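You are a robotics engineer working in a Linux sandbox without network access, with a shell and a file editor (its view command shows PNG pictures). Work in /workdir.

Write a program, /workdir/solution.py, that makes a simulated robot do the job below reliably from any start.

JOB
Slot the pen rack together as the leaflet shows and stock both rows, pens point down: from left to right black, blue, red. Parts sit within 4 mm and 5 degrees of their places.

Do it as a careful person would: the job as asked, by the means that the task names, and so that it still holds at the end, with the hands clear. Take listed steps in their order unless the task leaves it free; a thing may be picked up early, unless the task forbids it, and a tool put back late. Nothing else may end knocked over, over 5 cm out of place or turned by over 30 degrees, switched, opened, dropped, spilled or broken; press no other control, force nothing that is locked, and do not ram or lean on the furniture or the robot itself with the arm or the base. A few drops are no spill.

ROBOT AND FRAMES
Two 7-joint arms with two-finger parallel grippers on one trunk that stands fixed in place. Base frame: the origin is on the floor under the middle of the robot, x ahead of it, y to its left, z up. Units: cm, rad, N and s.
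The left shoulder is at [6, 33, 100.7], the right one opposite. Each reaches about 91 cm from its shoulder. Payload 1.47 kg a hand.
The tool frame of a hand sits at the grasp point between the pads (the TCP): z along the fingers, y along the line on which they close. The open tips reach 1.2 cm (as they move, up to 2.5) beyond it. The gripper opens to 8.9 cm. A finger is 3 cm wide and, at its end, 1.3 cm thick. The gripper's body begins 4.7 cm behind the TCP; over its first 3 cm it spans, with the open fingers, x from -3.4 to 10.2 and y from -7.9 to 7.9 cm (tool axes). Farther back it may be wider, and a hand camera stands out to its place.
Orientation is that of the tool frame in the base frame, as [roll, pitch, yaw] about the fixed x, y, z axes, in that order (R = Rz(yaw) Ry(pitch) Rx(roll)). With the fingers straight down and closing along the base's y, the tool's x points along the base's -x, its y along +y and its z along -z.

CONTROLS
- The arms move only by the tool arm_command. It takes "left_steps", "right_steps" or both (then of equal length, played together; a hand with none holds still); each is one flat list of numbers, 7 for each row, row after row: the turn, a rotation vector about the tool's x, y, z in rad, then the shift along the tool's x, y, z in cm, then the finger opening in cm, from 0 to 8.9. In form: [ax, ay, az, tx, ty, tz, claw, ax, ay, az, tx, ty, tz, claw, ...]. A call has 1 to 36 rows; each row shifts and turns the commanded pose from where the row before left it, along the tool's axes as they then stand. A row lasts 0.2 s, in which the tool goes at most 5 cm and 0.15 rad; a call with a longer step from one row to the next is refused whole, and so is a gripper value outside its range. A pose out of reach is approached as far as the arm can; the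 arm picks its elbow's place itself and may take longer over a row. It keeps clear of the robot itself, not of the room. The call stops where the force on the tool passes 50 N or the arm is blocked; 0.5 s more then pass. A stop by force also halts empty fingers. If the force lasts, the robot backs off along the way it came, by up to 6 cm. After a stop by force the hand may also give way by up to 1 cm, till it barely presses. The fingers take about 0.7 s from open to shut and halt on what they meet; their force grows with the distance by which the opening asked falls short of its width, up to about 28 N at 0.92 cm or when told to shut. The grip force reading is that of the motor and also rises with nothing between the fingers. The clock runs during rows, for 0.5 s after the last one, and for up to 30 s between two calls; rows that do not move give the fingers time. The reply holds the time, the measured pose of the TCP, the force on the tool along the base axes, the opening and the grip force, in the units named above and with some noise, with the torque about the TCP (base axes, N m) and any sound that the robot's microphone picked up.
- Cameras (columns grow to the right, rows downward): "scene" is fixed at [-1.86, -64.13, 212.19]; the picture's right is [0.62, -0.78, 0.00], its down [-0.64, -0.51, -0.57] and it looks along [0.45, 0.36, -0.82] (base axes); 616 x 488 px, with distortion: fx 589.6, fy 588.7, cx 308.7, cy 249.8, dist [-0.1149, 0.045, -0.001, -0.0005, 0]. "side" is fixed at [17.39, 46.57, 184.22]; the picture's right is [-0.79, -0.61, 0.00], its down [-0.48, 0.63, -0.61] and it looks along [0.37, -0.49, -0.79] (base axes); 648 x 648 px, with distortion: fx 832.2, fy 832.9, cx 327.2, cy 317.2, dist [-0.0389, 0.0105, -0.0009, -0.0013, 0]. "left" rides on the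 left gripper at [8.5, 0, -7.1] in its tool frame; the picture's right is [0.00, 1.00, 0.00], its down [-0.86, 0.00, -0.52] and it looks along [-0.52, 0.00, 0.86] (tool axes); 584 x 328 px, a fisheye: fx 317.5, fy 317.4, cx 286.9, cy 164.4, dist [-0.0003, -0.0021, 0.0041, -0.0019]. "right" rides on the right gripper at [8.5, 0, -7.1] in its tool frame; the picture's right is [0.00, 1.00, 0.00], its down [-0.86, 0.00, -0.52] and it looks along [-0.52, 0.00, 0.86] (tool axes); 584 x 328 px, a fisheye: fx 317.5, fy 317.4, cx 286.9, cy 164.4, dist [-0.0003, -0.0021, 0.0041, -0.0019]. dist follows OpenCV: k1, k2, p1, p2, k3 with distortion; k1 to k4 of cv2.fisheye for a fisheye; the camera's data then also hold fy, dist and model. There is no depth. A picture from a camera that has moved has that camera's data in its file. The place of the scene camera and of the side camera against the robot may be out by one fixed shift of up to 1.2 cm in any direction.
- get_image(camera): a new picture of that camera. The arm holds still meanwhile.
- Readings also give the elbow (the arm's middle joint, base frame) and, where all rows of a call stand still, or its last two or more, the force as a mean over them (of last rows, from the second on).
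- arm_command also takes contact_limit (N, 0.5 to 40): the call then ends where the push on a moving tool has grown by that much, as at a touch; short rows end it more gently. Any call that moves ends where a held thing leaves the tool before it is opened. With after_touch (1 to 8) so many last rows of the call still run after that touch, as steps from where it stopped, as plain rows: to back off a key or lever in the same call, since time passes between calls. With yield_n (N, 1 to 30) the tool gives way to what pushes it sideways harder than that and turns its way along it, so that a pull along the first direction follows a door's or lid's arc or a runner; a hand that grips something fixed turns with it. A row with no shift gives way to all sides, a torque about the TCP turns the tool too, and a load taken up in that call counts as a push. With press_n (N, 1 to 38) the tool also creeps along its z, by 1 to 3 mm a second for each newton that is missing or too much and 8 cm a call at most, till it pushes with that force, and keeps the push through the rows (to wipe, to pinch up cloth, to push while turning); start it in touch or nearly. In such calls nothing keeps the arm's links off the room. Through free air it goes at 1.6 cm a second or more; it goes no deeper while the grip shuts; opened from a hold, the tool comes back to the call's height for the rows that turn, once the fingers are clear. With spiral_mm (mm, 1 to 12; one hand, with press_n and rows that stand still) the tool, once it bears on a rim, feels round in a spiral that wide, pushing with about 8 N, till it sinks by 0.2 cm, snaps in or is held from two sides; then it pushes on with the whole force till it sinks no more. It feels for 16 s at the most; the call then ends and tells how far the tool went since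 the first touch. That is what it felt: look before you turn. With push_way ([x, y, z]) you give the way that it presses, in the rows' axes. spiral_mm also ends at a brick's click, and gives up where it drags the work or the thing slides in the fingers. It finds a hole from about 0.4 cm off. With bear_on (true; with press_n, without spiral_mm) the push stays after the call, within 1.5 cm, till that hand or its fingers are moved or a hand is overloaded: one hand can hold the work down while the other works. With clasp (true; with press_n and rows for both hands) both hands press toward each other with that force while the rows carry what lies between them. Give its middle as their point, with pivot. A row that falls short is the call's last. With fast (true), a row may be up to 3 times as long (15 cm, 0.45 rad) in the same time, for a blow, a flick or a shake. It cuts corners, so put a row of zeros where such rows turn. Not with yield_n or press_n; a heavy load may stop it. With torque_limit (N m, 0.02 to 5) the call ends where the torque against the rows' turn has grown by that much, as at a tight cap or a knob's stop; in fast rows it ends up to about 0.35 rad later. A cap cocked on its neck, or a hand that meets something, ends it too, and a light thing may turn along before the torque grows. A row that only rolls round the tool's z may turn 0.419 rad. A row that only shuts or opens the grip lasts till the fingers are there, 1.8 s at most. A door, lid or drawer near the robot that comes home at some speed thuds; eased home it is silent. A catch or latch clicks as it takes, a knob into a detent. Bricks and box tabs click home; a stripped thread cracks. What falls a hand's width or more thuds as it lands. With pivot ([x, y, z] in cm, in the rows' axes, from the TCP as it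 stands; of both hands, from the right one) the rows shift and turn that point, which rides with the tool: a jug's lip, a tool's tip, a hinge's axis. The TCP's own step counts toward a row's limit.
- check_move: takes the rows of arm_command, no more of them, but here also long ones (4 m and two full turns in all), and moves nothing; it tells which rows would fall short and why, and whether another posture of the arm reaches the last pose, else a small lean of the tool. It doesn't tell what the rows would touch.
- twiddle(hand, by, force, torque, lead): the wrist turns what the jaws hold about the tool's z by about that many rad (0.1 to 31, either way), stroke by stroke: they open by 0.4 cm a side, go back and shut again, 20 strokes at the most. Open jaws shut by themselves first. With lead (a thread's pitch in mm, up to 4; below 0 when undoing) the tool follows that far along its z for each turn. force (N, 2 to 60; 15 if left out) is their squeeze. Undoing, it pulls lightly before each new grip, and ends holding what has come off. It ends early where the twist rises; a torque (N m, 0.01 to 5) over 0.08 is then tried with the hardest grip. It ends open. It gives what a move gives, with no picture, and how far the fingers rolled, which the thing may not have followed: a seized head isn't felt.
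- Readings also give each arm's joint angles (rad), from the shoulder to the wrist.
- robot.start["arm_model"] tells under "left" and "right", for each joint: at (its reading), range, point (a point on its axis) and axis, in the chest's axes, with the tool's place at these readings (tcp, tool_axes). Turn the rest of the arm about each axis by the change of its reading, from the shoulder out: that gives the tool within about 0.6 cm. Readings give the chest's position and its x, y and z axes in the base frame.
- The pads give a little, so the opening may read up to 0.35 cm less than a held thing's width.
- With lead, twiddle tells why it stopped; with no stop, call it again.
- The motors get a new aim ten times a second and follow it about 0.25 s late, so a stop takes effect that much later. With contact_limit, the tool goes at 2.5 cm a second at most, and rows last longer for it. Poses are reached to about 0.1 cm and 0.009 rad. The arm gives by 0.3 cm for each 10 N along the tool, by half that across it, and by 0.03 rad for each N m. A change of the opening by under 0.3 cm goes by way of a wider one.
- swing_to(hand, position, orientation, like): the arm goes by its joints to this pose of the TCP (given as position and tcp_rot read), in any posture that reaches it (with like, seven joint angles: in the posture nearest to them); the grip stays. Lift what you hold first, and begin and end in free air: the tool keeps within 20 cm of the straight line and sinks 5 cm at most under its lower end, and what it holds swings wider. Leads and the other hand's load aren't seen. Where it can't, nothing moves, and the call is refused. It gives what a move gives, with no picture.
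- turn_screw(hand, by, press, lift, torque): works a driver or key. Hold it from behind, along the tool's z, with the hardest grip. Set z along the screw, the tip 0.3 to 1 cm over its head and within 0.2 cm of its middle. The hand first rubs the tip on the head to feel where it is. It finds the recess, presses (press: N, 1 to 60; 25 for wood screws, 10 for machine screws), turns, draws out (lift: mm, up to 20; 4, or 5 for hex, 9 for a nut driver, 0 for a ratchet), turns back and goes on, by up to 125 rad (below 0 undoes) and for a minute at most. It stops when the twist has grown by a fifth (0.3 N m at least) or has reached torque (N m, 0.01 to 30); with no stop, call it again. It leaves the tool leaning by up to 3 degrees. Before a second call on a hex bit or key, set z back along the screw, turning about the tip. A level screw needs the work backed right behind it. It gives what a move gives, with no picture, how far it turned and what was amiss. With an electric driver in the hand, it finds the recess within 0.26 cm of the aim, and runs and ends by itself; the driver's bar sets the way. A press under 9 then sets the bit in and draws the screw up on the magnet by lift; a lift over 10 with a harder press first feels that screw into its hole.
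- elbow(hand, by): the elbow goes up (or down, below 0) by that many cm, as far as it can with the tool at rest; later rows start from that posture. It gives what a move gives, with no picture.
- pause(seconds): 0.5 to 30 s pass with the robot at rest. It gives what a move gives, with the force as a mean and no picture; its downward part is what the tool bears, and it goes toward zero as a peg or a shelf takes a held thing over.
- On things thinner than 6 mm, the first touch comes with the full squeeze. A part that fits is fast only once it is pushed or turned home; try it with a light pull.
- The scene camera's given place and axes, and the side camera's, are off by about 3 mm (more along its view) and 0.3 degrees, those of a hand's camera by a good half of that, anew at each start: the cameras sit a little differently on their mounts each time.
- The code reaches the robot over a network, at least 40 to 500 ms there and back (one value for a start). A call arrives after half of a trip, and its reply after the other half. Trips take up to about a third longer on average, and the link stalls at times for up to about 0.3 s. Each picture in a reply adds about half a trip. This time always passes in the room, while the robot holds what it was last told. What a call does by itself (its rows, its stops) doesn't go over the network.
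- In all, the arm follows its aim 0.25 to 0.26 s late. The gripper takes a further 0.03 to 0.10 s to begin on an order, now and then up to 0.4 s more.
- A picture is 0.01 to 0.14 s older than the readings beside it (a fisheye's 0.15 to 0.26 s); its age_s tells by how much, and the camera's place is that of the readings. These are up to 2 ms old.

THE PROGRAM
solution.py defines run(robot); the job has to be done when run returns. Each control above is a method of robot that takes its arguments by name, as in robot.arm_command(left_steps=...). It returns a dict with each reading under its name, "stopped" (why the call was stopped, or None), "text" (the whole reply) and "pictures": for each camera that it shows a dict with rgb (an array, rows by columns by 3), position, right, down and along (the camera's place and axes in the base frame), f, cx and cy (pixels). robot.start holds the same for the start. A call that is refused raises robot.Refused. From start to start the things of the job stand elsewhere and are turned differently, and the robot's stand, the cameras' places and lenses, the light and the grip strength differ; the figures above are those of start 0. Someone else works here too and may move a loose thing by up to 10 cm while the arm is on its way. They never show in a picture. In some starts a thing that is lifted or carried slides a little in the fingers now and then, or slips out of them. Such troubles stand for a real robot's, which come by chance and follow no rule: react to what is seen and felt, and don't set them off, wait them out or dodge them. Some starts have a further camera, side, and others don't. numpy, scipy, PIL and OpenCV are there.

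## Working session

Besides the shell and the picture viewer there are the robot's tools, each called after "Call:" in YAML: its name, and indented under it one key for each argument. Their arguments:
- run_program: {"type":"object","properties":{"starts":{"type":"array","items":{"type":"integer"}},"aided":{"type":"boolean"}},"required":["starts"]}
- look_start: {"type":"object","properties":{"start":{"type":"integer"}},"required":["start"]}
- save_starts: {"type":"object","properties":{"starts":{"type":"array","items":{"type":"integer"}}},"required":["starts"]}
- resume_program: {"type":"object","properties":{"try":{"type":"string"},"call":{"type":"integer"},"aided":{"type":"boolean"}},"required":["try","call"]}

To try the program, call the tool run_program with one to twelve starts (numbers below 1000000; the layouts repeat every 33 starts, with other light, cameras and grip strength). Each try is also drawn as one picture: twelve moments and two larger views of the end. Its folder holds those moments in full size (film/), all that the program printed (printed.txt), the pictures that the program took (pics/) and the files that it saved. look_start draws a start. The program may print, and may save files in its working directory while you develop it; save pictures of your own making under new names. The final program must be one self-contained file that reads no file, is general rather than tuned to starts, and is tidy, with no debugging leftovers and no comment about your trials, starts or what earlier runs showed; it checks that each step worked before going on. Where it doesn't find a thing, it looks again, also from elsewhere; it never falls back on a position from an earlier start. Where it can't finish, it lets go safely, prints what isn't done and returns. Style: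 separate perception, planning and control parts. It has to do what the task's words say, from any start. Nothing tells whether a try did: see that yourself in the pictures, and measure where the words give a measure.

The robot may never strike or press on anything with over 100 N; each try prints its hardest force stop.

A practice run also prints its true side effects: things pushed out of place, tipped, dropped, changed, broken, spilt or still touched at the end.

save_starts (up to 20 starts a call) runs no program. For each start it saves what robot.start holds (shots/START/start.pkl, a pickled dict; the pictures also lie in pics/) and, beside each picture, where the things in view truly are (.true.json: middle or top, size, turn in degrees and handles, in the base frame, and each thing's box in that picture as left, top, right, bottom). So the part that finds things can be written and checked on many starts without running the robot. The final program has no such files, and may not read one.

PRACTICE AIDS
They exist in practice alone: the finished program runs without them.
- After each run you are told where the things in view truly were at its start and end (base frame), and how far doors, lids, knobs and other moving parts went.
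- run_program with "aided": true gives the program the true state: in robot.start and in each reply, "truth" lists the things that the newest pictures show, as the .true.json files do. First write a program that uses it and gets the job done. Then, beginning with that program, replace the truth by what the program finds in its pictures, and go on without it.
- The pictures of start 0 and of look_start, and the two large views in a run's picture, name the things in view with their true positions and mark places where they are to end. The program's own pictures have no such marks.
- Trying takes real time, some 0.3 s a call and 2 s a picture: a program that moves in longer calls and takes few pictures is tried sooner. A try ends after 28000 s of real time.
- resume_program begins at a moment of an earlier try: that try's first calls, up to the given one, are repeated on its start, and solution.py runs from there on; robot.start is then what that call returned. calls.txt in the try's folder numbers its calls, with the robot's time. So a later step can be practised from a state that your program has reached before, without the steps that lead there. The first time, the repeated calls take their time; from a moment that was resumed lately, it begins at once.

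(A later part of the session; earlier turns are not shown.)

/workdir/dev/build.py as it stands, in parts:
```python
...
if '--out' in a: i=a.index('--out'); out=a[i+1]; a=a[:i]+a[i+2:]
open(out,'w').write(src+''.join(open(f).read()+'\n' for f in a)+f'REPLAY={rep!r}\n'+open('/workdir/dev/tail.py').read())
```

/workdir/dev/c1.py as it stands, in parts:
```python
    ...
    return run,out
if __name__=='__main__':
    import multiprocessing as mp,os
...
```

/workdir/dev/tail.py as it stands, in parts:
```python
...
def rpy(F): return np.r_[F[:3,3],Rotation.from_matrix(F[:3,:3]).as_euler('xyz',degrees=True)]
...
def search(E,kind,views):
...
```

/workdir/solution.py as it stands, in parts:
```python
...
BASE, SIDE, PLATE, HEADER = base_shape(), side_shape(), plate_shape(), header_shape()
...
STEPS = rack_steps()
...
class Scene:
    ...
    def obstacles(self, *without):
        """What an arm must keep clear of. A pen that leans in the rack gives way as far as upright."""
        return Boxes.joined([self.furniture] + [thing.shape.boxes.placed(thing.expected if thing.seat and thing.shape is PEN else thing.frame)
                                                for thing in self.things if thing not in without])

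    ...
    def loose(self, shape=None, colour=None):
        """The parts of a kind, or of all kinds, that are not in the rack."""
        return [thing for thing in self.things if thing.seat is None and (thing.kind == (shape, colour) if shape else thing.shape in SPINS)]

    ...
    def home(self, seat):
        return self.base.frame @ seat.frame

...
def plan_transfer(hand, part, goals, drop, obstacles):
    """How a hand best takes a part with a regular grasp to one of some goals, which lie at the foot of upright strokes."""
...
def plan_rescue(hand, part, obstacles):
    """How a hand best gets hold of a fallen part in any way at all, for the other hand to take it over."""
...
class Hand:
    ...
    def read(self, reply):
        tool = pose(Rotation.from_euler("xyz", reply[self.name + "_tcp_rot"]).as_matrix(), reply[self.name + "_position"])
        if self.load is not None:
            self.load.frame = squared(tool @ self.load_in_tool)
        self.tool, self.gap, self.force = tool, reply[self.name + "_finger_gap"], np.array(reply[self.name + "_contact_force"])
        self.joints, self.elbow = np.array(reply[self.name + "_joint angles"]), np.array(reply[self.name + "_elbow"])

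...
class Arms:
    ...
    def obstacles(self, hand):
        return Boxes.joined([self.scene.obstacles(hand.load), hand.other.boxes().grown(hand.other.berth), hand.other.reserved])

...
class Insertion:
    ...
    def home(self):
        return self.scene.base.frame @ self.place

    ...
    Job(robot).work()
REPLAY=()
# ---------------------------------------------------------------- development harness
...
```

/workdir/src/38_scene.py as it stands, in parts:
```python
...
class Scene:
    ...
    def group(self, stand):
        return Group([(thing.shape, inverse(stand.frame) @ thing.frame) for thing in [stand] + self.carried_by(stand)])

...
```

View /workdir/v/a.png

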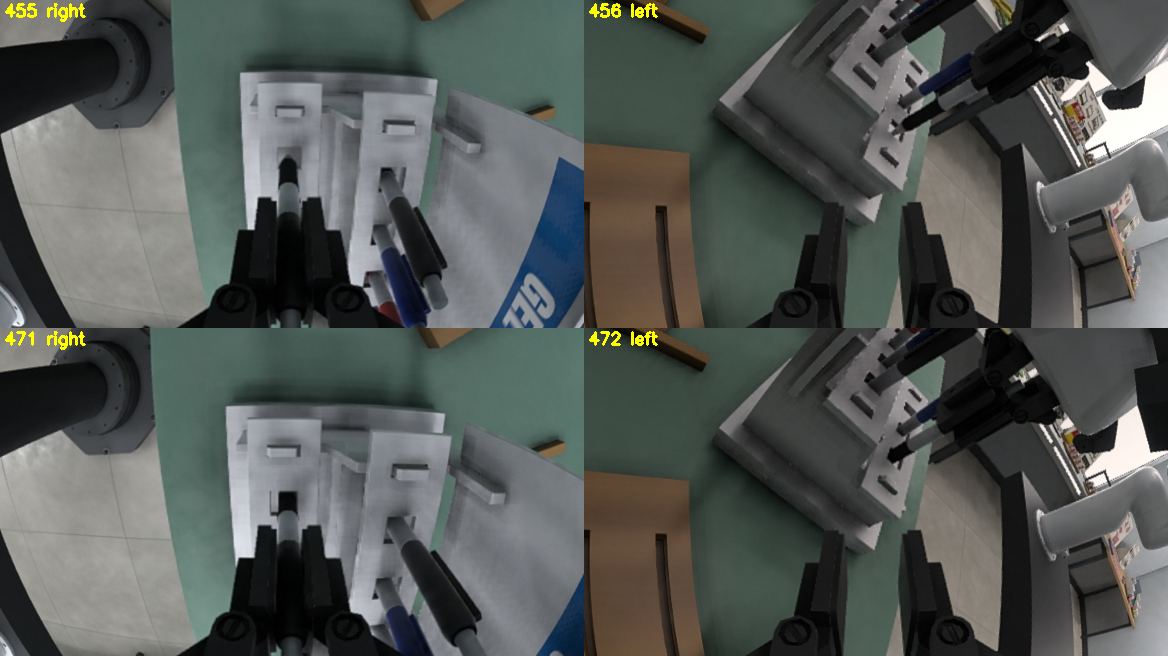

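```bash
cd /workdir && awk '/^\[(37[0-9]|38[0-9]|39[0-6]) /' runs/025_start45/notes.txt | grep -E "measure pen|home|depths" | cut -c1-170; echo; awk '/^\[(48[0-9]|49[0-9]|50[0-3]) /' runs/025_start45/notes.txt | grep -E "measure pen|home|depths|arm_c" | cut -c1-150; echo;  awk '/^\[(40[0-9]|41[0-9]|42[0-7]) /' runs/025_start47/notes.txt | grep -E "measure pen|home|depths" | cut -c1-170; echo; cat > /tmp/pz.py <<'EOF'
import re,glob,sys
# for every pen insertion: dead-reckoned z after first push, and the depth measured after it
for f in sorted(glob.glob('/workdir/runs/025_*/notes.txt')):
    out=[]; pen=False; z=None
    for l in open(f):
        if '] pick' in l: pen='pick pen' in l
        if pen and '] home 3.0' in l: z=float(re.search(r'3\.0 \[\s*(\S+)\s+(\S+)\s+(\S+)',l).group(3))
        if pen and '] depths' in l and z is not None: out.append('%.2f/%.2f'%(z,5.48-float(re.search(r'depths \[\s*([-\d.]+)',l).group(1)))); z=None
    print(f[-18:-10],*out)
EOF
python3 /tmp/pz.py
```

```text
[374 613s] measure pen [62.75  3.5  87.93 -0.19  0.07 -0.07] d [ 0.03  0.02  0.15 -0.13  0.22  0.  ] 36 57 0.58
[377 616s] measure pen [63.08  3.26 84.82 -0.3  -1.78 -0.06] d [ 0.42 -0.01  0.   -0.11 -1.85  0.  ] 30 54 0.51
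[377 616s] depths [-0.91]
[383 627s] measure pen [62.11  3.26 83.4   0.04  2.93  0.24] d [-0.6  -0.04 -0.02 -0.12  2.77  0.  ] 23 35 0.57
[383 627s] depths [0.51]
[385 637s] home 3.0 [ 0.02 -0.01  0.13  0.37  0.09 -0.01] [-0.6 -0.1  0.7]
[387 637s] measure pen [62.95  3.33 78.74  0.53 -2.05  0.16] d [ 0.28 -0.03  0.27  0.19 -2.23 -0.  ] 20 30 0.57
[387 637s] depths [5.04]
[388 643s] home 5.0 [ 0.21 -0.17  0.38  0.14 -1.08 -0.13] [0.6 0.4 0.2]
[390 643s] measure pen [62.73  3.19 78.72  0.15  0.21  0.15] d [-0.14 -0.   -0.02  0.01  1.39  0.  ] 18 28 0.55
[390 643s] depths [5.15]
[391 650s] home 8.0 [-0.13 -0.05  0.41  0.32  0.93  0.13] [ 0.5 -0.1  1.5]
[393 650s] measure pen [62.51  3.3  78.73  0.41  1.16  0.29] d [-0.01  0.   -0.01  0.    0.21  0.  ] 17 28 0.52
[393 650s] depths [5.1]
[394 658s] home 12.0 [-0.13  0.01  0.34  0.19  1.52 -0.15] [-0.5 -1.7  8.8]
[396 658s] measure pen [62.5   3.37 78.77  0.24  1.44  0.07] d [-0.02 -0.    0.09  0.01 -0.07  0.  ] 19 28 0.58
[396 658s] depths [5.13]

[486 812s] measure pen [ 57.19   7.    84.39   0.31  -0.91 -44.8 ] d [ 0.03  0.11  0.05  0.27 -0.81  0.  ] 46 56 0.75
[489 815s] measure pen [ 56.89   6.95  81.66  -0.45   2.11 -45.09] d [-0.15  0.02  0.01 -0.12  2.05  0.  ] 36 55 0.6
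[489 815s] depths [-1.16]
[493 822s] r arm_c {'contact_limit': 2.0} [56.74  7.15 90.53] F [0.1 0.  0.4] gap 1.06 
[495 822s] measure pen [ 57.17   6.84  79.84  -0.15  -0.82 -45.53] d [ 0.02  0.    0.01 -0.1  -0.47 -0.  ] 42 50 0.76
[495 822s] depths [0.68]
[496 826s] r arm_c {'contact_limit': 3.0} [56.84  7.19 86.32] F [-0.4 -0.1  2. ] gap 1.06 
[497 828s] r arm_c {'contact_limit': 3.0} [56.83  7.3  86.26] F [-0.8  0.6  0.9] gap 1.06 stopped in row 5 (right hand): the force on the tool changed
[497 828s] home 3.0 [0.1  0.21 0.55 0.44 0.   0.02] [-0.8  0.6  0.9]
[499 828s] measure pen [ 57.27   7.1   75.65   0.4   -1.15 -45.14] d [ 0.08 -0.03  0.08 -0.02 -1.12 -0.  ] 13 16 0.62
[499 828s] depths [4.83]
[500 833s] r arm_c {'contact_limit': 5.0} [56.85  7.23 86.35] F [0.  0.  1.7] gap 1.06 
[501 835s] r arm_c {'contact_limit': 5.0} [56.94  7.27 86.3 ] F [0.  0.3 1.4] gap 1.06 stopped in row 6 (right hand): the force on the tool changed by
[501 835s] home 5.0 [ 0.12  0.26  0.67  0.53 -0.26  0.13] [0.  0.3 1.4]
[503 835s] measure pen [ 57.55   6.92  75.66   0.56  -3.54 -45.15] d [ 0.39  0.   -0.02  0.04 -3.25  0.  ] 13 16 0.62
[503 835s] depths [4.84]

[406 721s] measure pen [62.56  1.97 87.78 -0.12 -0.51 15.25] d [-0.06 -0.02 -0.04 -0.05 -0.07 -0.  ] 57 73 0.73
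[409 724s] measure pen [62.45  2.08 85.15  0.17  1.27 15.29] d [-0.07  0.08  0.11  0.23  1.09  0.  ] 49 73 0.63
[409 724s] depths [-1.22]
[415 730s] measure pen [62.43  1.9  83.27 -0.3   0.78 15.19] d [-0.06 -0.02 -0.   -0.12  0.61 -0.  ] 47 64 0.68
[415 730s] depths [0.66]
[417 737s] home 3.0 [ 0.02  0.05  0.02  0.25 -0.13  0.04] [0.2 1.3 0.2]
[419 737s] measure pen [62.34  1.96 79.1   0.15  1.29 15.24] d [-0.27 -0.01  0.68 -0.09  1.43 -0.  ] 15 25 0.5
[419 737s] depths [4.82]
[421 744s] home 5.0 [-0.05  0.07  0.69  0.15  0.1   0.07] [-0.5 -0.2  1.4]
[423 744s] measure pen [62.93  2.14 79.03  0.15 -1.13 15.29] d [ 0.42  0.   -0.06 -0.   -1.22  0.  ] 6 10 0.4
[423 744s] depths [4.84]
[425 750s] home 8.0 [ 0.3   0.07  0.69  0.06 -1.63  0.2 ] [0.  0.3 0.5]
[427 750s] measure pen [62.75  2.1  78.82  0.02 -1.06 15.46] d [-0.12  0.01 -0.27 -0.03  0.57  0.  ] 8 12 0.47
[427 750s] depths [5.11]

_start21 0.00/0.01 0.07/-0.02 0.11/0.02 4.07/3.99 0.04/0.01 -0.05/-0.15
_start22 -0.03/0.04 -0.04/-0.21 0.08/0.09 -0.01/-0.01 0.01/0.29 0.14/-0.27
_start25 0.02/0.01 0.15/0.11 0.05/0.01 0.05/0.05 -0.01/-0.07 -0.02/-0.56
_start27 0.10/0.09 0.08/0.08 0.01/-0.07 0.02/0.06 2.58/2.51 0.36/0.00 0.10/0.04
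_start30
_start32 0.12/0.08 0.12/0.08 0.09/-0.04 0.12/-0.11 0.02/-0.04 -0.02/0.00
_start36 -0.06/-0.03 -0.03/-0.09 0.05/0.01 0.08/0.11 0.02/0.02 -0.06/-0.23
_start41 -0.02/0.02 0.12/0.00 0.04/-0.05 -0.04/-0.09 0.01/0.04
_start42 4.07/4.06 0.04/0.07 -0.08/-0.03 0.07/-0.12 -0.04/0.06 0.05/-0.05
_start45 -0.01/-0.02 0.10/0.12 0.13/0.44 -0.01/-0.03 0.12/0.08 0.55/0.65 4.02/3.96 0.02/0.00
_start47 0.02/0.00 0.02/0.66 -0.07/-1.35 0.08/0.01 0.12/-0.06 -0.02/-0.05 -0.05/-0.10
_start48 0.08/0.08 0.09/0.01 0.06/0.10 3.94/3.87 -0.07/-0.06 -0.07/-0.08
```

```bash
cd /workdir && grep -B22 -m1 "TROUBLE" runs/025_start41/notes.txt | cut -c1-220; grep -E "TROUBLE|HOME header|FOUND" runs/025_start41/notes.txt | cut -c1-150; echo; grep -B8 -A40 -m1 "TROUBLE" runs/025_start22/notes.txt | grep -v -E "trim|travel|measure pen" | cut -c1-170
```

```text
[430 683s] measure hole plate [62.63  2.02 83.72 -0.29  0.96 -0.08] d [-0.02  0.02 -0.01 -0.15  0.89 -0.03] 157 188 0.81
[430 683s] measure side panel [60.94  8.55 74.63  0.02  0.   -0.19] d [-0.01 -0.01 -0.01 -0.05 -0.02 -0.19] 91 129 0.68
[430 683s] measure side panel [60.91 -4.62 74.63  0.05 -0.16  0.2 ] d [-0.04  0.03  0.02 -0.06  0.03  0.18] 96 114 0.81
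[430 683s] measure pen [62.61 -1.79 78.56 -3.2   1.57  0.09] d [-0.19 -0.11  0.1  -3.13  1.55 -0.34] 64 102 0.6
[430 683s] HOME red pen of the back row True [-0.04 -0.18  0.15] [-3.19  1.57  0.  ]
[432 691s] trim [-0.34 -0.02 -0.21] [-0.21 -0.11  0.11]
[432 691s] l travel 2 [ 40.66  41.98 110.79 179.79  -0.11   0.11] q [ 0.63 -0.53 -0.64  2.01 -0.31  1.57  0.06]
[433 693s] swung [-0.21 -0.38 -0.03  2.01 -0.01  1.51 -0.24]
[433 693s] pick pen right 1.08 [ -0.55   0.    10.58 180.   -25.     0.  ] 1.1 True None
[435 696s] trim [ 0.1   0.01 -0.15] [ 0.12 -0.1   0.07]
[435 696s] r travel 1 [  67.48  -25.94   93.61 -157.79  -14.73    9.  ] q [-0.1   0.41  0.1   1.69  0.49  0.93 -0.49]
[436 696s] measure pen block [ 67.3  -22.65  74.    -0.    -0.01  -3.78] d [-0.06  0.01 -0.    0.   -0.02  0.12] 267 300 0.88
[436 696s] measure pen [ 69.71 -22.8   74.59   0.2   -0.03  -3.78] d [ 0.05 -0.07 -0.03  0.38  0.24 -0.  ] 68 80 0.8
[439 702s] trim [-0.03 -0.04 -0.  ] [-0.1   0.05 -0.04]
[439 702s] r travel 2 [ 69.91 -23.39  91.16 179.97 -25.1  116.2 ] q [-0.17  0.9   0.35  0.93  0.13  1.51 -1.97]
[440 702s] measure pen block [ 67.33 -22.66  74.     0.    -0.01  -3.64] d [ 0.04 -0.01  0.    0.01  0.    0.14] 433 566 0.76
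[440 702s] measure pen [ 69.75 -22.82  74.57   0.15  -0.24  -3.64] d [ 0.   -0.01 -0.02 -0.05 -0.22  0.  ] 116 156 0.72
[441 703s] trim [-0.01 -0.04 -0.  ] [ 0.13 -0.06  0.05]
[442 706s] r arm_c {'contact_limit': 3.0} [ 69.96 -23.35  85.05] F [0.5 0.3 0.8] gap 2.12 
[442 706s] at [-0.06  0.    0.08  0.04  0.09 -0.1 ] False
[443 707s] gripped 1.27 [-0.5  0.2 -0.3] [-0.05  0.    0.07 -0.02  0.09 -0.1 ]
[446 718s] r arm_c {} [56.47 -1.38 94.79] F [ 0.1 -0.4  0. ] gap 0.03 heard: thud, thud, thud | stopped in row 25 (right hand): the held thing left the tool; the commanded pose is now the measured one
[446 718s] TROUBLE the pen has left the right hand
[319 506s] HOME header True [-0.06 -0.04  0.02] [-0.04 -0.02 -0.31]
[446 718s] TROUBLE the pen has left the right hand
[460 734s] HOME header False [ 0.04 -0.69  1.19] [-2.24 -0.41 -0.26]
[477 778s] HOME header True [-0.06 -0.07  0.03] [ 0.17 -0.18 -0.05]
[540 951s] TROUBLE the pen and the rack do not show as they should
[623 1101s] TROUBLE no part for the red pen of the front row is to be seen within reach
[634 1112s] HOME header False [0.03 0.03 0.38] [-0.21 -0.09 -0.34]
[651 1152s] HOME header True [-0.06 -0.05  0.08] [ 0.03  0.02 -0.  ]
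[690 1248s] TROUBLE no part for the red pen of the front row is to be seen within reach
[702 1272s] HOME header False [-0.14 -0.62 -0.32] [-1.22  0.29  0.07]
[757 1407s] TROUBLE no part for the red pen of the front row is to be seen within reach
[769 1436s] HOME header False [-0.05 -0.43  1.68] [-0.05  0.21 -0.02]
[824 1576s] TROUBLE no part for the red pen of the front row is to be seen within reach
[836 1603s] HOME header False [ 0.05 -1.12 -1.47] [-1.59 -0.54  0.2 ]
[891 1724s] TROUBLE no part for the red pen of the front row is to be seen within reach
[903 1747s] HOME header False [-0.09 -0.94  0.26] [-1.18  0.34  0.36]
[957 1880s] TROUBLE no part for the red pen of the front row is to be seen within reach
[969 1904s] HOME header False [-0.15 -0.18 -0.98] [-1.85 -0.23  0.67]
[1025 2032s] TROUBLE no part for the red pen of the front row is to be seen within reach

[205 402s] depths [0.95 0.94]
[208 408s] SEATED front hole plate
[210 408s] measure base [65.99  6.98 73.99 -0.    0.05  0.03] d [ 0.01 -0.01  0.01 -0.    0.01  0.05] 748 893 0.83
[210 408s] measure hole plate [62.1   6.95 80.27  0.01  0.64  0.21] d [-0.02  0.01 -0.02  0.02  0.55  0.02] 211 232 0.89
[210 408s] measure side panel [65.99 13.67 74.59  0.64  0.17  0.39] d [-0.01 -0.02 -0.01  0.11  0.02  0.01] 153 175 0.85
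[210 408s] measure side panel [66.05  0.41 74.58 -0.04  0.08  0.05] d [-0.    0.   -0.02 -0.21 -0.03  0.03] 148 199 0.73
[210 408s] measure hole plate [62.1   6.95 80.27  0.02  0.73  0.21] d [ 0.   -0.    0.    0.01  0.09  0.  ] 211 231 0.89
[210 408s] HOME front hole plate True [ 0.06 -0.04  0.04] [0.02 0.67 0.18]
[210 408s] TROUBLE no part for the back hole plate is to be seen within reach
[222 425s] measure base [65.99  7.02 73.98 -0.02  0.04 -0.09] d [ 0.    0.03 -0.02 -0.01 -0.01 -0.12] 1908 2179 0.87
[222 425s] measure panel holder [69.77 30.19 73.99  0.01  0.   21.47] d [-0.02  0.05  0.   -0.01  0.01  0.17] 386 498 0.77
[222 425s] measure hole plate [78.02  4.26 75.4   0.03 -0.01 -2.35] d [ 0.04  0.1  -0.06  0.05  0.01  0.06] 677 692 0.97
[222 425s] measure header [74.01 31.84 74.58  0.18  3.13 21.51] d [ 0.18 -0.14  0.01  0.18 -0.33 -0.27] 216 257 0.82
[222 425s] measure hole plate [62.08  6.99 80.23 -0.16  0.9   0.3 ] d [-0.02  0.   -0.03 -0.17  0.19  0.21] 666 731 0.9
[222 425s] HOME front hole plate True [ 0.04 -0.03  0.01] [-0.15  0.86  0.39]
[222 425s] measure side panel [66.04  0.41 74.63 -0.21  0.05 -0.37] d [ 0.   -0.03  0.06 -0.15 -0.01 -0.31] 302 412 0.72
[222 425s] HOME right side panel True [0.06 0.   0.04] [-0.19  0.01 -0.29]
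[222 425s] measure side panel [66.03 13.59 74.5  -0.56  0.02 -0.72] d [ 0.02 -0.11 -0.07 -1.18 -0.14 -0.99] 260 334 0.77
[222 425s] HOME left side panel True [ 0.03 -0.04 -0.08] [-0.54 -0.01 -0.63]
[224 437s] pick hole plate left 0.6 [  0.06   1.8    2.69 180.   -20.     0.  ] 2.14 True None
[227 441s] measure hole plate [77.97  4.23 75.43  0.02  0.01 -2.32] d [-0.05 -0.03  0.03 -0.01  0.02  0.02] 173 173 0.97
[231 445s] measure hole plate [77.97  4.2  75.42 -0.02 -0.02 -2.29] d [ 0.01 -0.03 -0.01 -0.04 -0.03  0.03] 291 295 0.97
[235 453s] l arm_c {'contact_limit': 3.0} [78.21  6.13 78.18] F [-0.8 -0.2  0.3] gap 2.36 
[235 453s] at [ 0.12 -0.14 -0.03 -0.24  0.09  0.01] False
[236 455s] gripped 2.18 [ 0.5 -0.6  2.8] [ 0.14 -0.12 -0.03  0.05  0.09  0.17]
```

```bash
cd /workdir && for s in 42 47 48; do grep -E -B9 "TROUBLE.*left the" runs/025_start$s/notes.txt | grep -v trim | cut -c1-200;  grep -E "seek|FOUND|HANDOVER|pick side" runs/025_start$s/notes.txt | sed 's/np\.\(int\|float\)64//g' | cut -c1-160; echo; done
```

```text
[106 198s] l travel 2 [ 59.86  35.69  91.96 179.79  -0.23 -83.31] q [-0.72  0.36  0.76  1.82 -0.28  1.07 -1.31]
[107 198s] measure panel holder [59.38 39.78 73.99  0.   -0.    6.54] d [ 0.01 -0.03  0.06 -0.03 -0.02  0.1 ] 461 520 0.88
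[107 198s] measure side panel [ 59.4   39.79  74.54  -0.03   0.1  -83.61] d [-0.02 -0.01 -0.    0.02  0.1  -0.16] 212 255 0.82
[109 203s] l arm_c {'contact_limit': 3.0} [59.93 35.61 86.9 ] F [0.4 0.3 0.4] gap 2.36 
[109 203s] at [-0.   -0.06  0.03 -0.06 -0.01  0.16] False
[110 204s] gripped 0.51 [-1.  -0.2 -0.2] [ 0.01 -0.05  0.05  0.06 -0.01  0.1 ]
[111 207s] l arm_c {} [59.92 35.58 90.92] F [-0.1 -0.5 -0.4] gap 0.01 stopped in row 9 (left hand): the held thing left the tool; the commanded pose is now the measured one
[111 207s] TROUBLE the side panel has left the left hand
[58 127s] pick side panel left 1.15 [  2.2   0.    8.8 180.    0.    0. ] 0.5 True None
[100 189s] pick side panel left 0.17 [  4.2   0.   12.4 180.    0.    0. ] 0.5 True None
[125 224s] seek side panel None 4 (array([ 59.35,  39.85,  74.49,   0.13,   0.38, -83.26]), (76), (108), (0.67))
[133 250s] seek side panel None 6 (array([ 59.45,  39.73,  74.59,   0.2 ,   0.19, -83.54]), (325), (421), (0.76))
[133 250s] FOUND side panel None [ 59.45  39.73  74.59   0.2    0.19 -83.54] astray False panel holder None
[136 264s] pick side panel left 0.18 [  3.2   0.   11.6 180.    0.    0. ] 0.5 True None

[64 140s] l travel 2 [ 54.28  22.73  88.93 179.91   0.17  90.7 ] q [-0.08  0.17  0.3   2.08 -0.06  0.9   1.84]
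[65 140s] measure panel holder [58.84 22.33 74.    0.01 -0.01  0.28] d [-0.04 -0.    0.   -0.01  0.09  0.02] 531 603 0.87
[65 140s] measure side panel [54.33 22.37 74.52  0.    0.13 90.36] d [ 0.04  0.01 -0.06  0.02 -0.15 -0.18] 216 244 0.87
[67 144s] l arm_c {'contact_limit': 3.0} [54.4  22.81 83.81] F [ 0.4 -0.4 -1. ] gap 2.36 
[67 144s] at [ 0.01  0.07  0.01 -0.09 -0.04  0.23] False
[68 146s] gripped 0.48 [ 0.2  0.3 -0.2] [ 0.01  0.05  0.03 -0.09 -0.1   0.17]
[69 148s] l arm_c {} [54.37 22.84 89.53] F [ 0.  -0.9  0.9] gap 0.0 stopped in row 11 (left hand): the held thing left the tool; the commanded pose is now the measured one
[69 148s] TROUBLE the side panel has left the left hand
--
[153 299s] l travel 1 [ 58.91  19.02  91.18 179.68   0.11 -90.07] q [ 0.09  0.32  0.19  1.8  -0.07  1.03 -1.27]
[154 299s] measure panel holder [58.86 22.31 73.97 -0.02 -0.01  0.26] d [-0.   -0.01 -0.01 -0.01  0.    0.01] 357 524 0.67
[154 299s] measure side panel [ 58.85  22.3   74.6    0.01  -0.02 -89.73] d [-0.02  0.07  0.06  0.39 -0.1   0.32] 206 259 0.78
[156 304s] l arm_c {'contact_limit': 3.0} [58.86 19.14 86.11] F [-0.5  0.1  0.3] gap 2.4 
[156 304s] at [-0.03  0.    0.09 -0.28 -0.13 -0.12] False
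[157 305s] gripped 0.53 [0.3 1.4 1.9] [-0.05  0.   -0.02  0.08  0.15 -0.17]
[158 307s] l arm_c {} [58.84 19.12 91.17] F [-0.7 -0.1  0.7] gap 0.0 stopped in row 10 (left hand): the held thing left the tool; the commanded pose is now the measured one
[158 307s] TROUBLE the side panel has left the left hand
[58 130s] pick side panel left 0.63 [  0.4   0.    9.3 180.    0.    0. ] 0.5 True None
[83 165s] seek side panel None 4 (array([ 98.02,  29.  ,  90.54, 128.05, -21.56, 115.51]), (126), (131), (0.93))
[91 190s] seek side panel None 6 (array([ 52.79,  22.59,  73.91,  -8.99,  -1.15, -83.79]), (133), (156), (0.83))
[97 211s] seek side panel None 8 (array([54.45, 22.18, 74.52, -0.22,  0.  , 90.26]), (319), (370), (0.85))
[97 211s] FOUND side panel None [54.45 22.18 74.52 -0.22  0.   90.26] astray False panel holder None
[97 211s] pick side panel left 0.62 [  0.4   0.    9.3 180.    0.    0. ] 0.5 True None
[147 290s] pick side panel left 0.03 [  3.2   0.   11.6 180.    0.    0. ] 0.5 True None
[172 324s] seek side panel None 4 (array([ 58.62,  22.01,  74.5 ,  -0.11,  -1.01, -88.42]), (91), (132), (0.66))
[180 348s] seek side panel None 6 (array([ 58.87,  22.27,  74.59,   0.01,  -0.11, -89.79]), (335), (410), (0.81))
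[180 348s] FOUND side panel None [ 58.87  22.27  74.59   0.01  -0.11 -89.79] astray False panel holder None
[180 348s] pick side panel left 0.06 [  3.2   0.   11.6 180.    0.    0. ] 0.5 True None

[63 153s] l travel 2 [  56.71   24.45   88.41 -179.91    0.    116.88] q [-0.07  0.25  0.25  1.99 -0.07  0.92  2.26]
[64 153s] measure panel holder [61.86 24.31 74.01 -0.01  0.   26.87] d [ 0.1  -0.02  0.09 -0.22  0.06 -0.1 ] 520 660 0.78
[64 153s] measure side panel [ 57.8   22.36  74.52   0.05   0.19 116.79] d [ 0.06  0.09 -0.14  0.09  0.01  0.04] 230 290 0.78
[66 159s] l arm_c {'contact_limit': 3.0} [56.78 24.36 83.3 ] F [-0.1 -0.2 -0.2] gap 2.36 
[66 159s] at [ 0.01 -0.02  0.01  0.04 -0.21 -0.04] False
[67 160s] gripped 0.48 [-0.2 -0.2  0.8] [ 0.02 -0.02  0.04  0.04 -0.21 -0.04]
[68 163s] l arm_c {} [56.85 24.39 89.06] F [ 0.2  0.7 -0.3] gap 0.01 stopped in row 11 (left hand): the held thing left the tool; the commanded pose is now the measured one
[68 163s] TROUBLE the side panel has left the left hand
[57 141s] pick side panel left 1.08 [  2.2   0.    8.8 180.    0.    0. ] 0.5 True None
[82 185s] seek side panel None 4 (array([ 57.75,  22.27,  74.47,   0.45,   1.5 , 117.43]), (86), (104), (0.79))
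[90 211s] seek side panel None 6 (array([ 57.8 ,  22.4 ,  74.53,  -0.15,  -0.16, 117.02]), (265), (379), (0.69))
[90 211s] FOUND side panel None [ 57.8   22.4   74.53  -0.15  -0.16 117.02] astray False panel holder None
[90 211s] pick side panel left 1.08 [  2.2   0.    8.8 180.    0.    0. ] 0.5 True None
[132 293s] pick side panel left 0.23 [  4.2   0.   12.4 180.    0.    0. ] 0.5 True None
```

```bash
cd /workdir && cat > dev/rp.py <<'EOF'
"""rp(run,call): replay a try with its own solution.py; returns its globals (G['JOB'] is the job)."""
import os
def rp(run,call):
    s=open(f'/workdir/runs/{run}/solution.py').read(); os.environ['DUMP']='/tmp'
    s=s[:s.index("REPLAY=()")]+f"REPLAY=('/workdir/runs/{run}/log.pkl',{call})\n"+open('/workdir/dev/tail.py').read()
    G={'__name__':'x'}; exec(compile(s,'s','exec'),G); G['NOTES']=open(os.devnull,'w'); ji=G['Job'].__init__
    def init(j,r): G['JOB']=j; ji(j,r)
    G['Job'].__init__=init; G['run'](None,G['REPLAY']); return G
EOF
cat > /tmp/t.py <<'EOF'
exec(open('/workdir/dev/rp.py').read())
G=rp('025_start22',210); globals().update({k:v for k,v in G.items() if k!='__name__'}); J=JOB; S=J.scene
for t in S.things: print(t.name,rpy(t.frame))
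p=S.loose(PLATE)[0]; seat=STEPS[1][1]
for h in J.arms.hands:
    for wo in [None]+S.things:
        if wo is p: continue
        ob=S.obstacles(p,wo); a=plan_transfer(h,p,[S.home(seat)],seat.hover,ob).rating; b=plan_rescue(h,p,ob).rating
        if wo is None or max(a,b)>-9: print(h.name,wo and wo.name,a,b)
EOF
OMP_NUM_THREADS=1 python3 /tmp/t.py; awk '/^\[(69[1-9]|70[0-9]|71[0-9]|72[0-5]) /' runs/025_start41/notes.txt | grep -v -E "trim|travel|swung" | cut -c1-170
```

```text
Trouble: no part for the back hole plate is to be seen within reach.
ENDOFLOG end
base [65.99  6.98 73.99 -0.    0.05  0.03]
panel holder [69.81 30.15 73.99  0.02 -0.   21.3 ]
pen block [61.48 -9.77 73.97 -0.   -0.01 -2.73]
leaflet [93.52 -2.28 74.    0.    0.    8.  ]
hole plate [77.98  4.16 75.46 -0.02 -0.02 -2.41]
hole plate [62.1   6.95 80.27  0.02  0.73  0.21]
header [73.83 31.85 74.58  0.03  3.45 21.62]
side panel [66.05  0.41 74.58 -0.04  0.08  0.05]
side panel [65.99 13.67 74.59  0.64  0.17  0.39]
pen [59.29 -5.51 74.58  0.14 -0.01 -2.73]
pen [59.1  -9.72 74.62  0.07  0.33 -2.73]
pen [ 58.83 -13.93  74.57  -0.16   0.31  -2.73]
pen [64.12 -5.72 74.56  0.08 -0.17 -2.73]
pen [63.87 -9.95 74.55 -0.01  0.1  -2.73]
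pen [ 63.63 -14.19  74.54  -0.16   0.24  -2.73]
left None -inf -inf
left side panel 1.4469469676564775 -0.0034424865323683385
left side panel 0.8173842280743615 -0.6473702912821718
right None -inf -inf
right side panel 1.1221120653255872 -0.37811742502688117
[702 1272s] measure base [60.93  1.98 73.97 -0.01 -0.25  0.18] d [-0.   -0.   -0.03 -0.03 -0.25  0.06] 1908 3767 0.51
[702 1272s] measure panel holder [71.82 24.24 73.96  0.07  0.01 -7.32] d [ 0.06  0.03  0.01  0.05  0.1  -0.08] 299 432 0.68
[702 1272s] measure pen block [ 67.41 -22.62  73.98  -0.01  -0.02  -3.69] d [ 0.05  0.01  0.03 -0.01 -0.   -0.22] 279 349 0.79
[702 1272s] measure pen [56.94  1.65 74.97 -1.24 -3.04  0.21] d [ 0.05 -0.28 -0.23 -2.42 -0.82  0.05] 175 258 0.67
[702 1272s] HOME blue pen of the front row True [-0.04 -0.31  0.02] [-1.23 -2.79  0.  ]
[702 1272s] measure pen [56.91  5.54 75.31  1.22  0.41  0.19] d [-0.07  0.13  0.35  0.94  0.31  0.  ] 179 284 0.62
[702 1272s] HOME black pen of the front row True [-0.06 -0.02  0.36] [1.23 0.66 0.  ]
[702 1272s] measure pen [62.85 -2.35 77.9  -3.2   0.17  0.17] d [-0.05 -0.7  -0.48 -0.97  0.53  0.01] 113 231 0.48
[702 1272s] HOME red pen of the back row True [ 0.27 -0.74 -0.47] [-3.2   0.42  0.  ]
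[702 1272s] measure pen [61.75  2.32 78.45  8.08  2.21  0.36] d [-0.84  0.48  0.01  8.51  1.02  0.11] 89 205 0.42
[702 1272s] HOME blue pen of the back row True [ 0.03 -0.14  0.05] [-0.43  1.45 -0.  ]
[702 1272s] measure pen [62.34  5.22 78.36 -2.05  5.04  0.09] d [-0.07 -0.13 -0.05 -0.9   0.44 -0.03] 121 239 0.5
[702 1272s] HOME black pen of the back row True [-0.22 -0.36 -0.01] [-2.04  5.29  0.  ]
[702 1272s] measure header [65.8   1.38 82.51 -1.23  0.04  0.25] d [-0.08 -0.57 -0.4  -1.26  0.27  0.07] 330 637 0.51
[702 1272s] HOME header False [-0.14 -0.62 -0.32] [-1.22  0.29  0.07]
[719 1309s] measure base [60.91  1.96 74.    0.   -0.01  0.6 ] d [-0.03 -0.01  0.04  0.01  0.24  0.42] 638 1901 0.33
[719 1309s] measure hole plate [62.56  2.   83.69 -0.4   1.03 -0.7 ] d [ 0.04  0.06  0.08 -0.38  1.41 -0.18] 291 486 0.59
[719 1309s] HOME back hole plate True [0.01 0.02 0.07] [-0.39  1.28 -0.88]
[719 1309s] measure hole plate [56.75  1.99 80.23 -0.23  2.05  0.35] d [ 0.06  0.04  0.06 -0.12  1.33  0.6 ] 388 524 0.73
[719 1309s] HOME front hole plate True [-0.2   0.02  0.06] [-0.23  2.3   0.17]
[719 1309s] measure side panel [60.94 -4.78 75.1   3.11 -0.96 -0.02] d [ 0.07 -0.07  0.77  1.32 -0.09 -0.22] 206 390 0.52
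[719 1309s] HOME right side panel False [-0.01 -0.15  0.53] [ 3.12 -0.72 -0.18]
[719 1309s] measure side panel [60.75  8.6  74.72 -2.09  0.2   0.31] d [-0.12 -0.09 -0.26  0.11  0.67  0.23] 168 343 0.48
[719 1309s] HOME left side panel True [-0.16  0.02  0.16] [-2.09  0.45  0.13]
[719 1309s] seek pen red 4 None
[725 1333s] seek pen red 6 None
```

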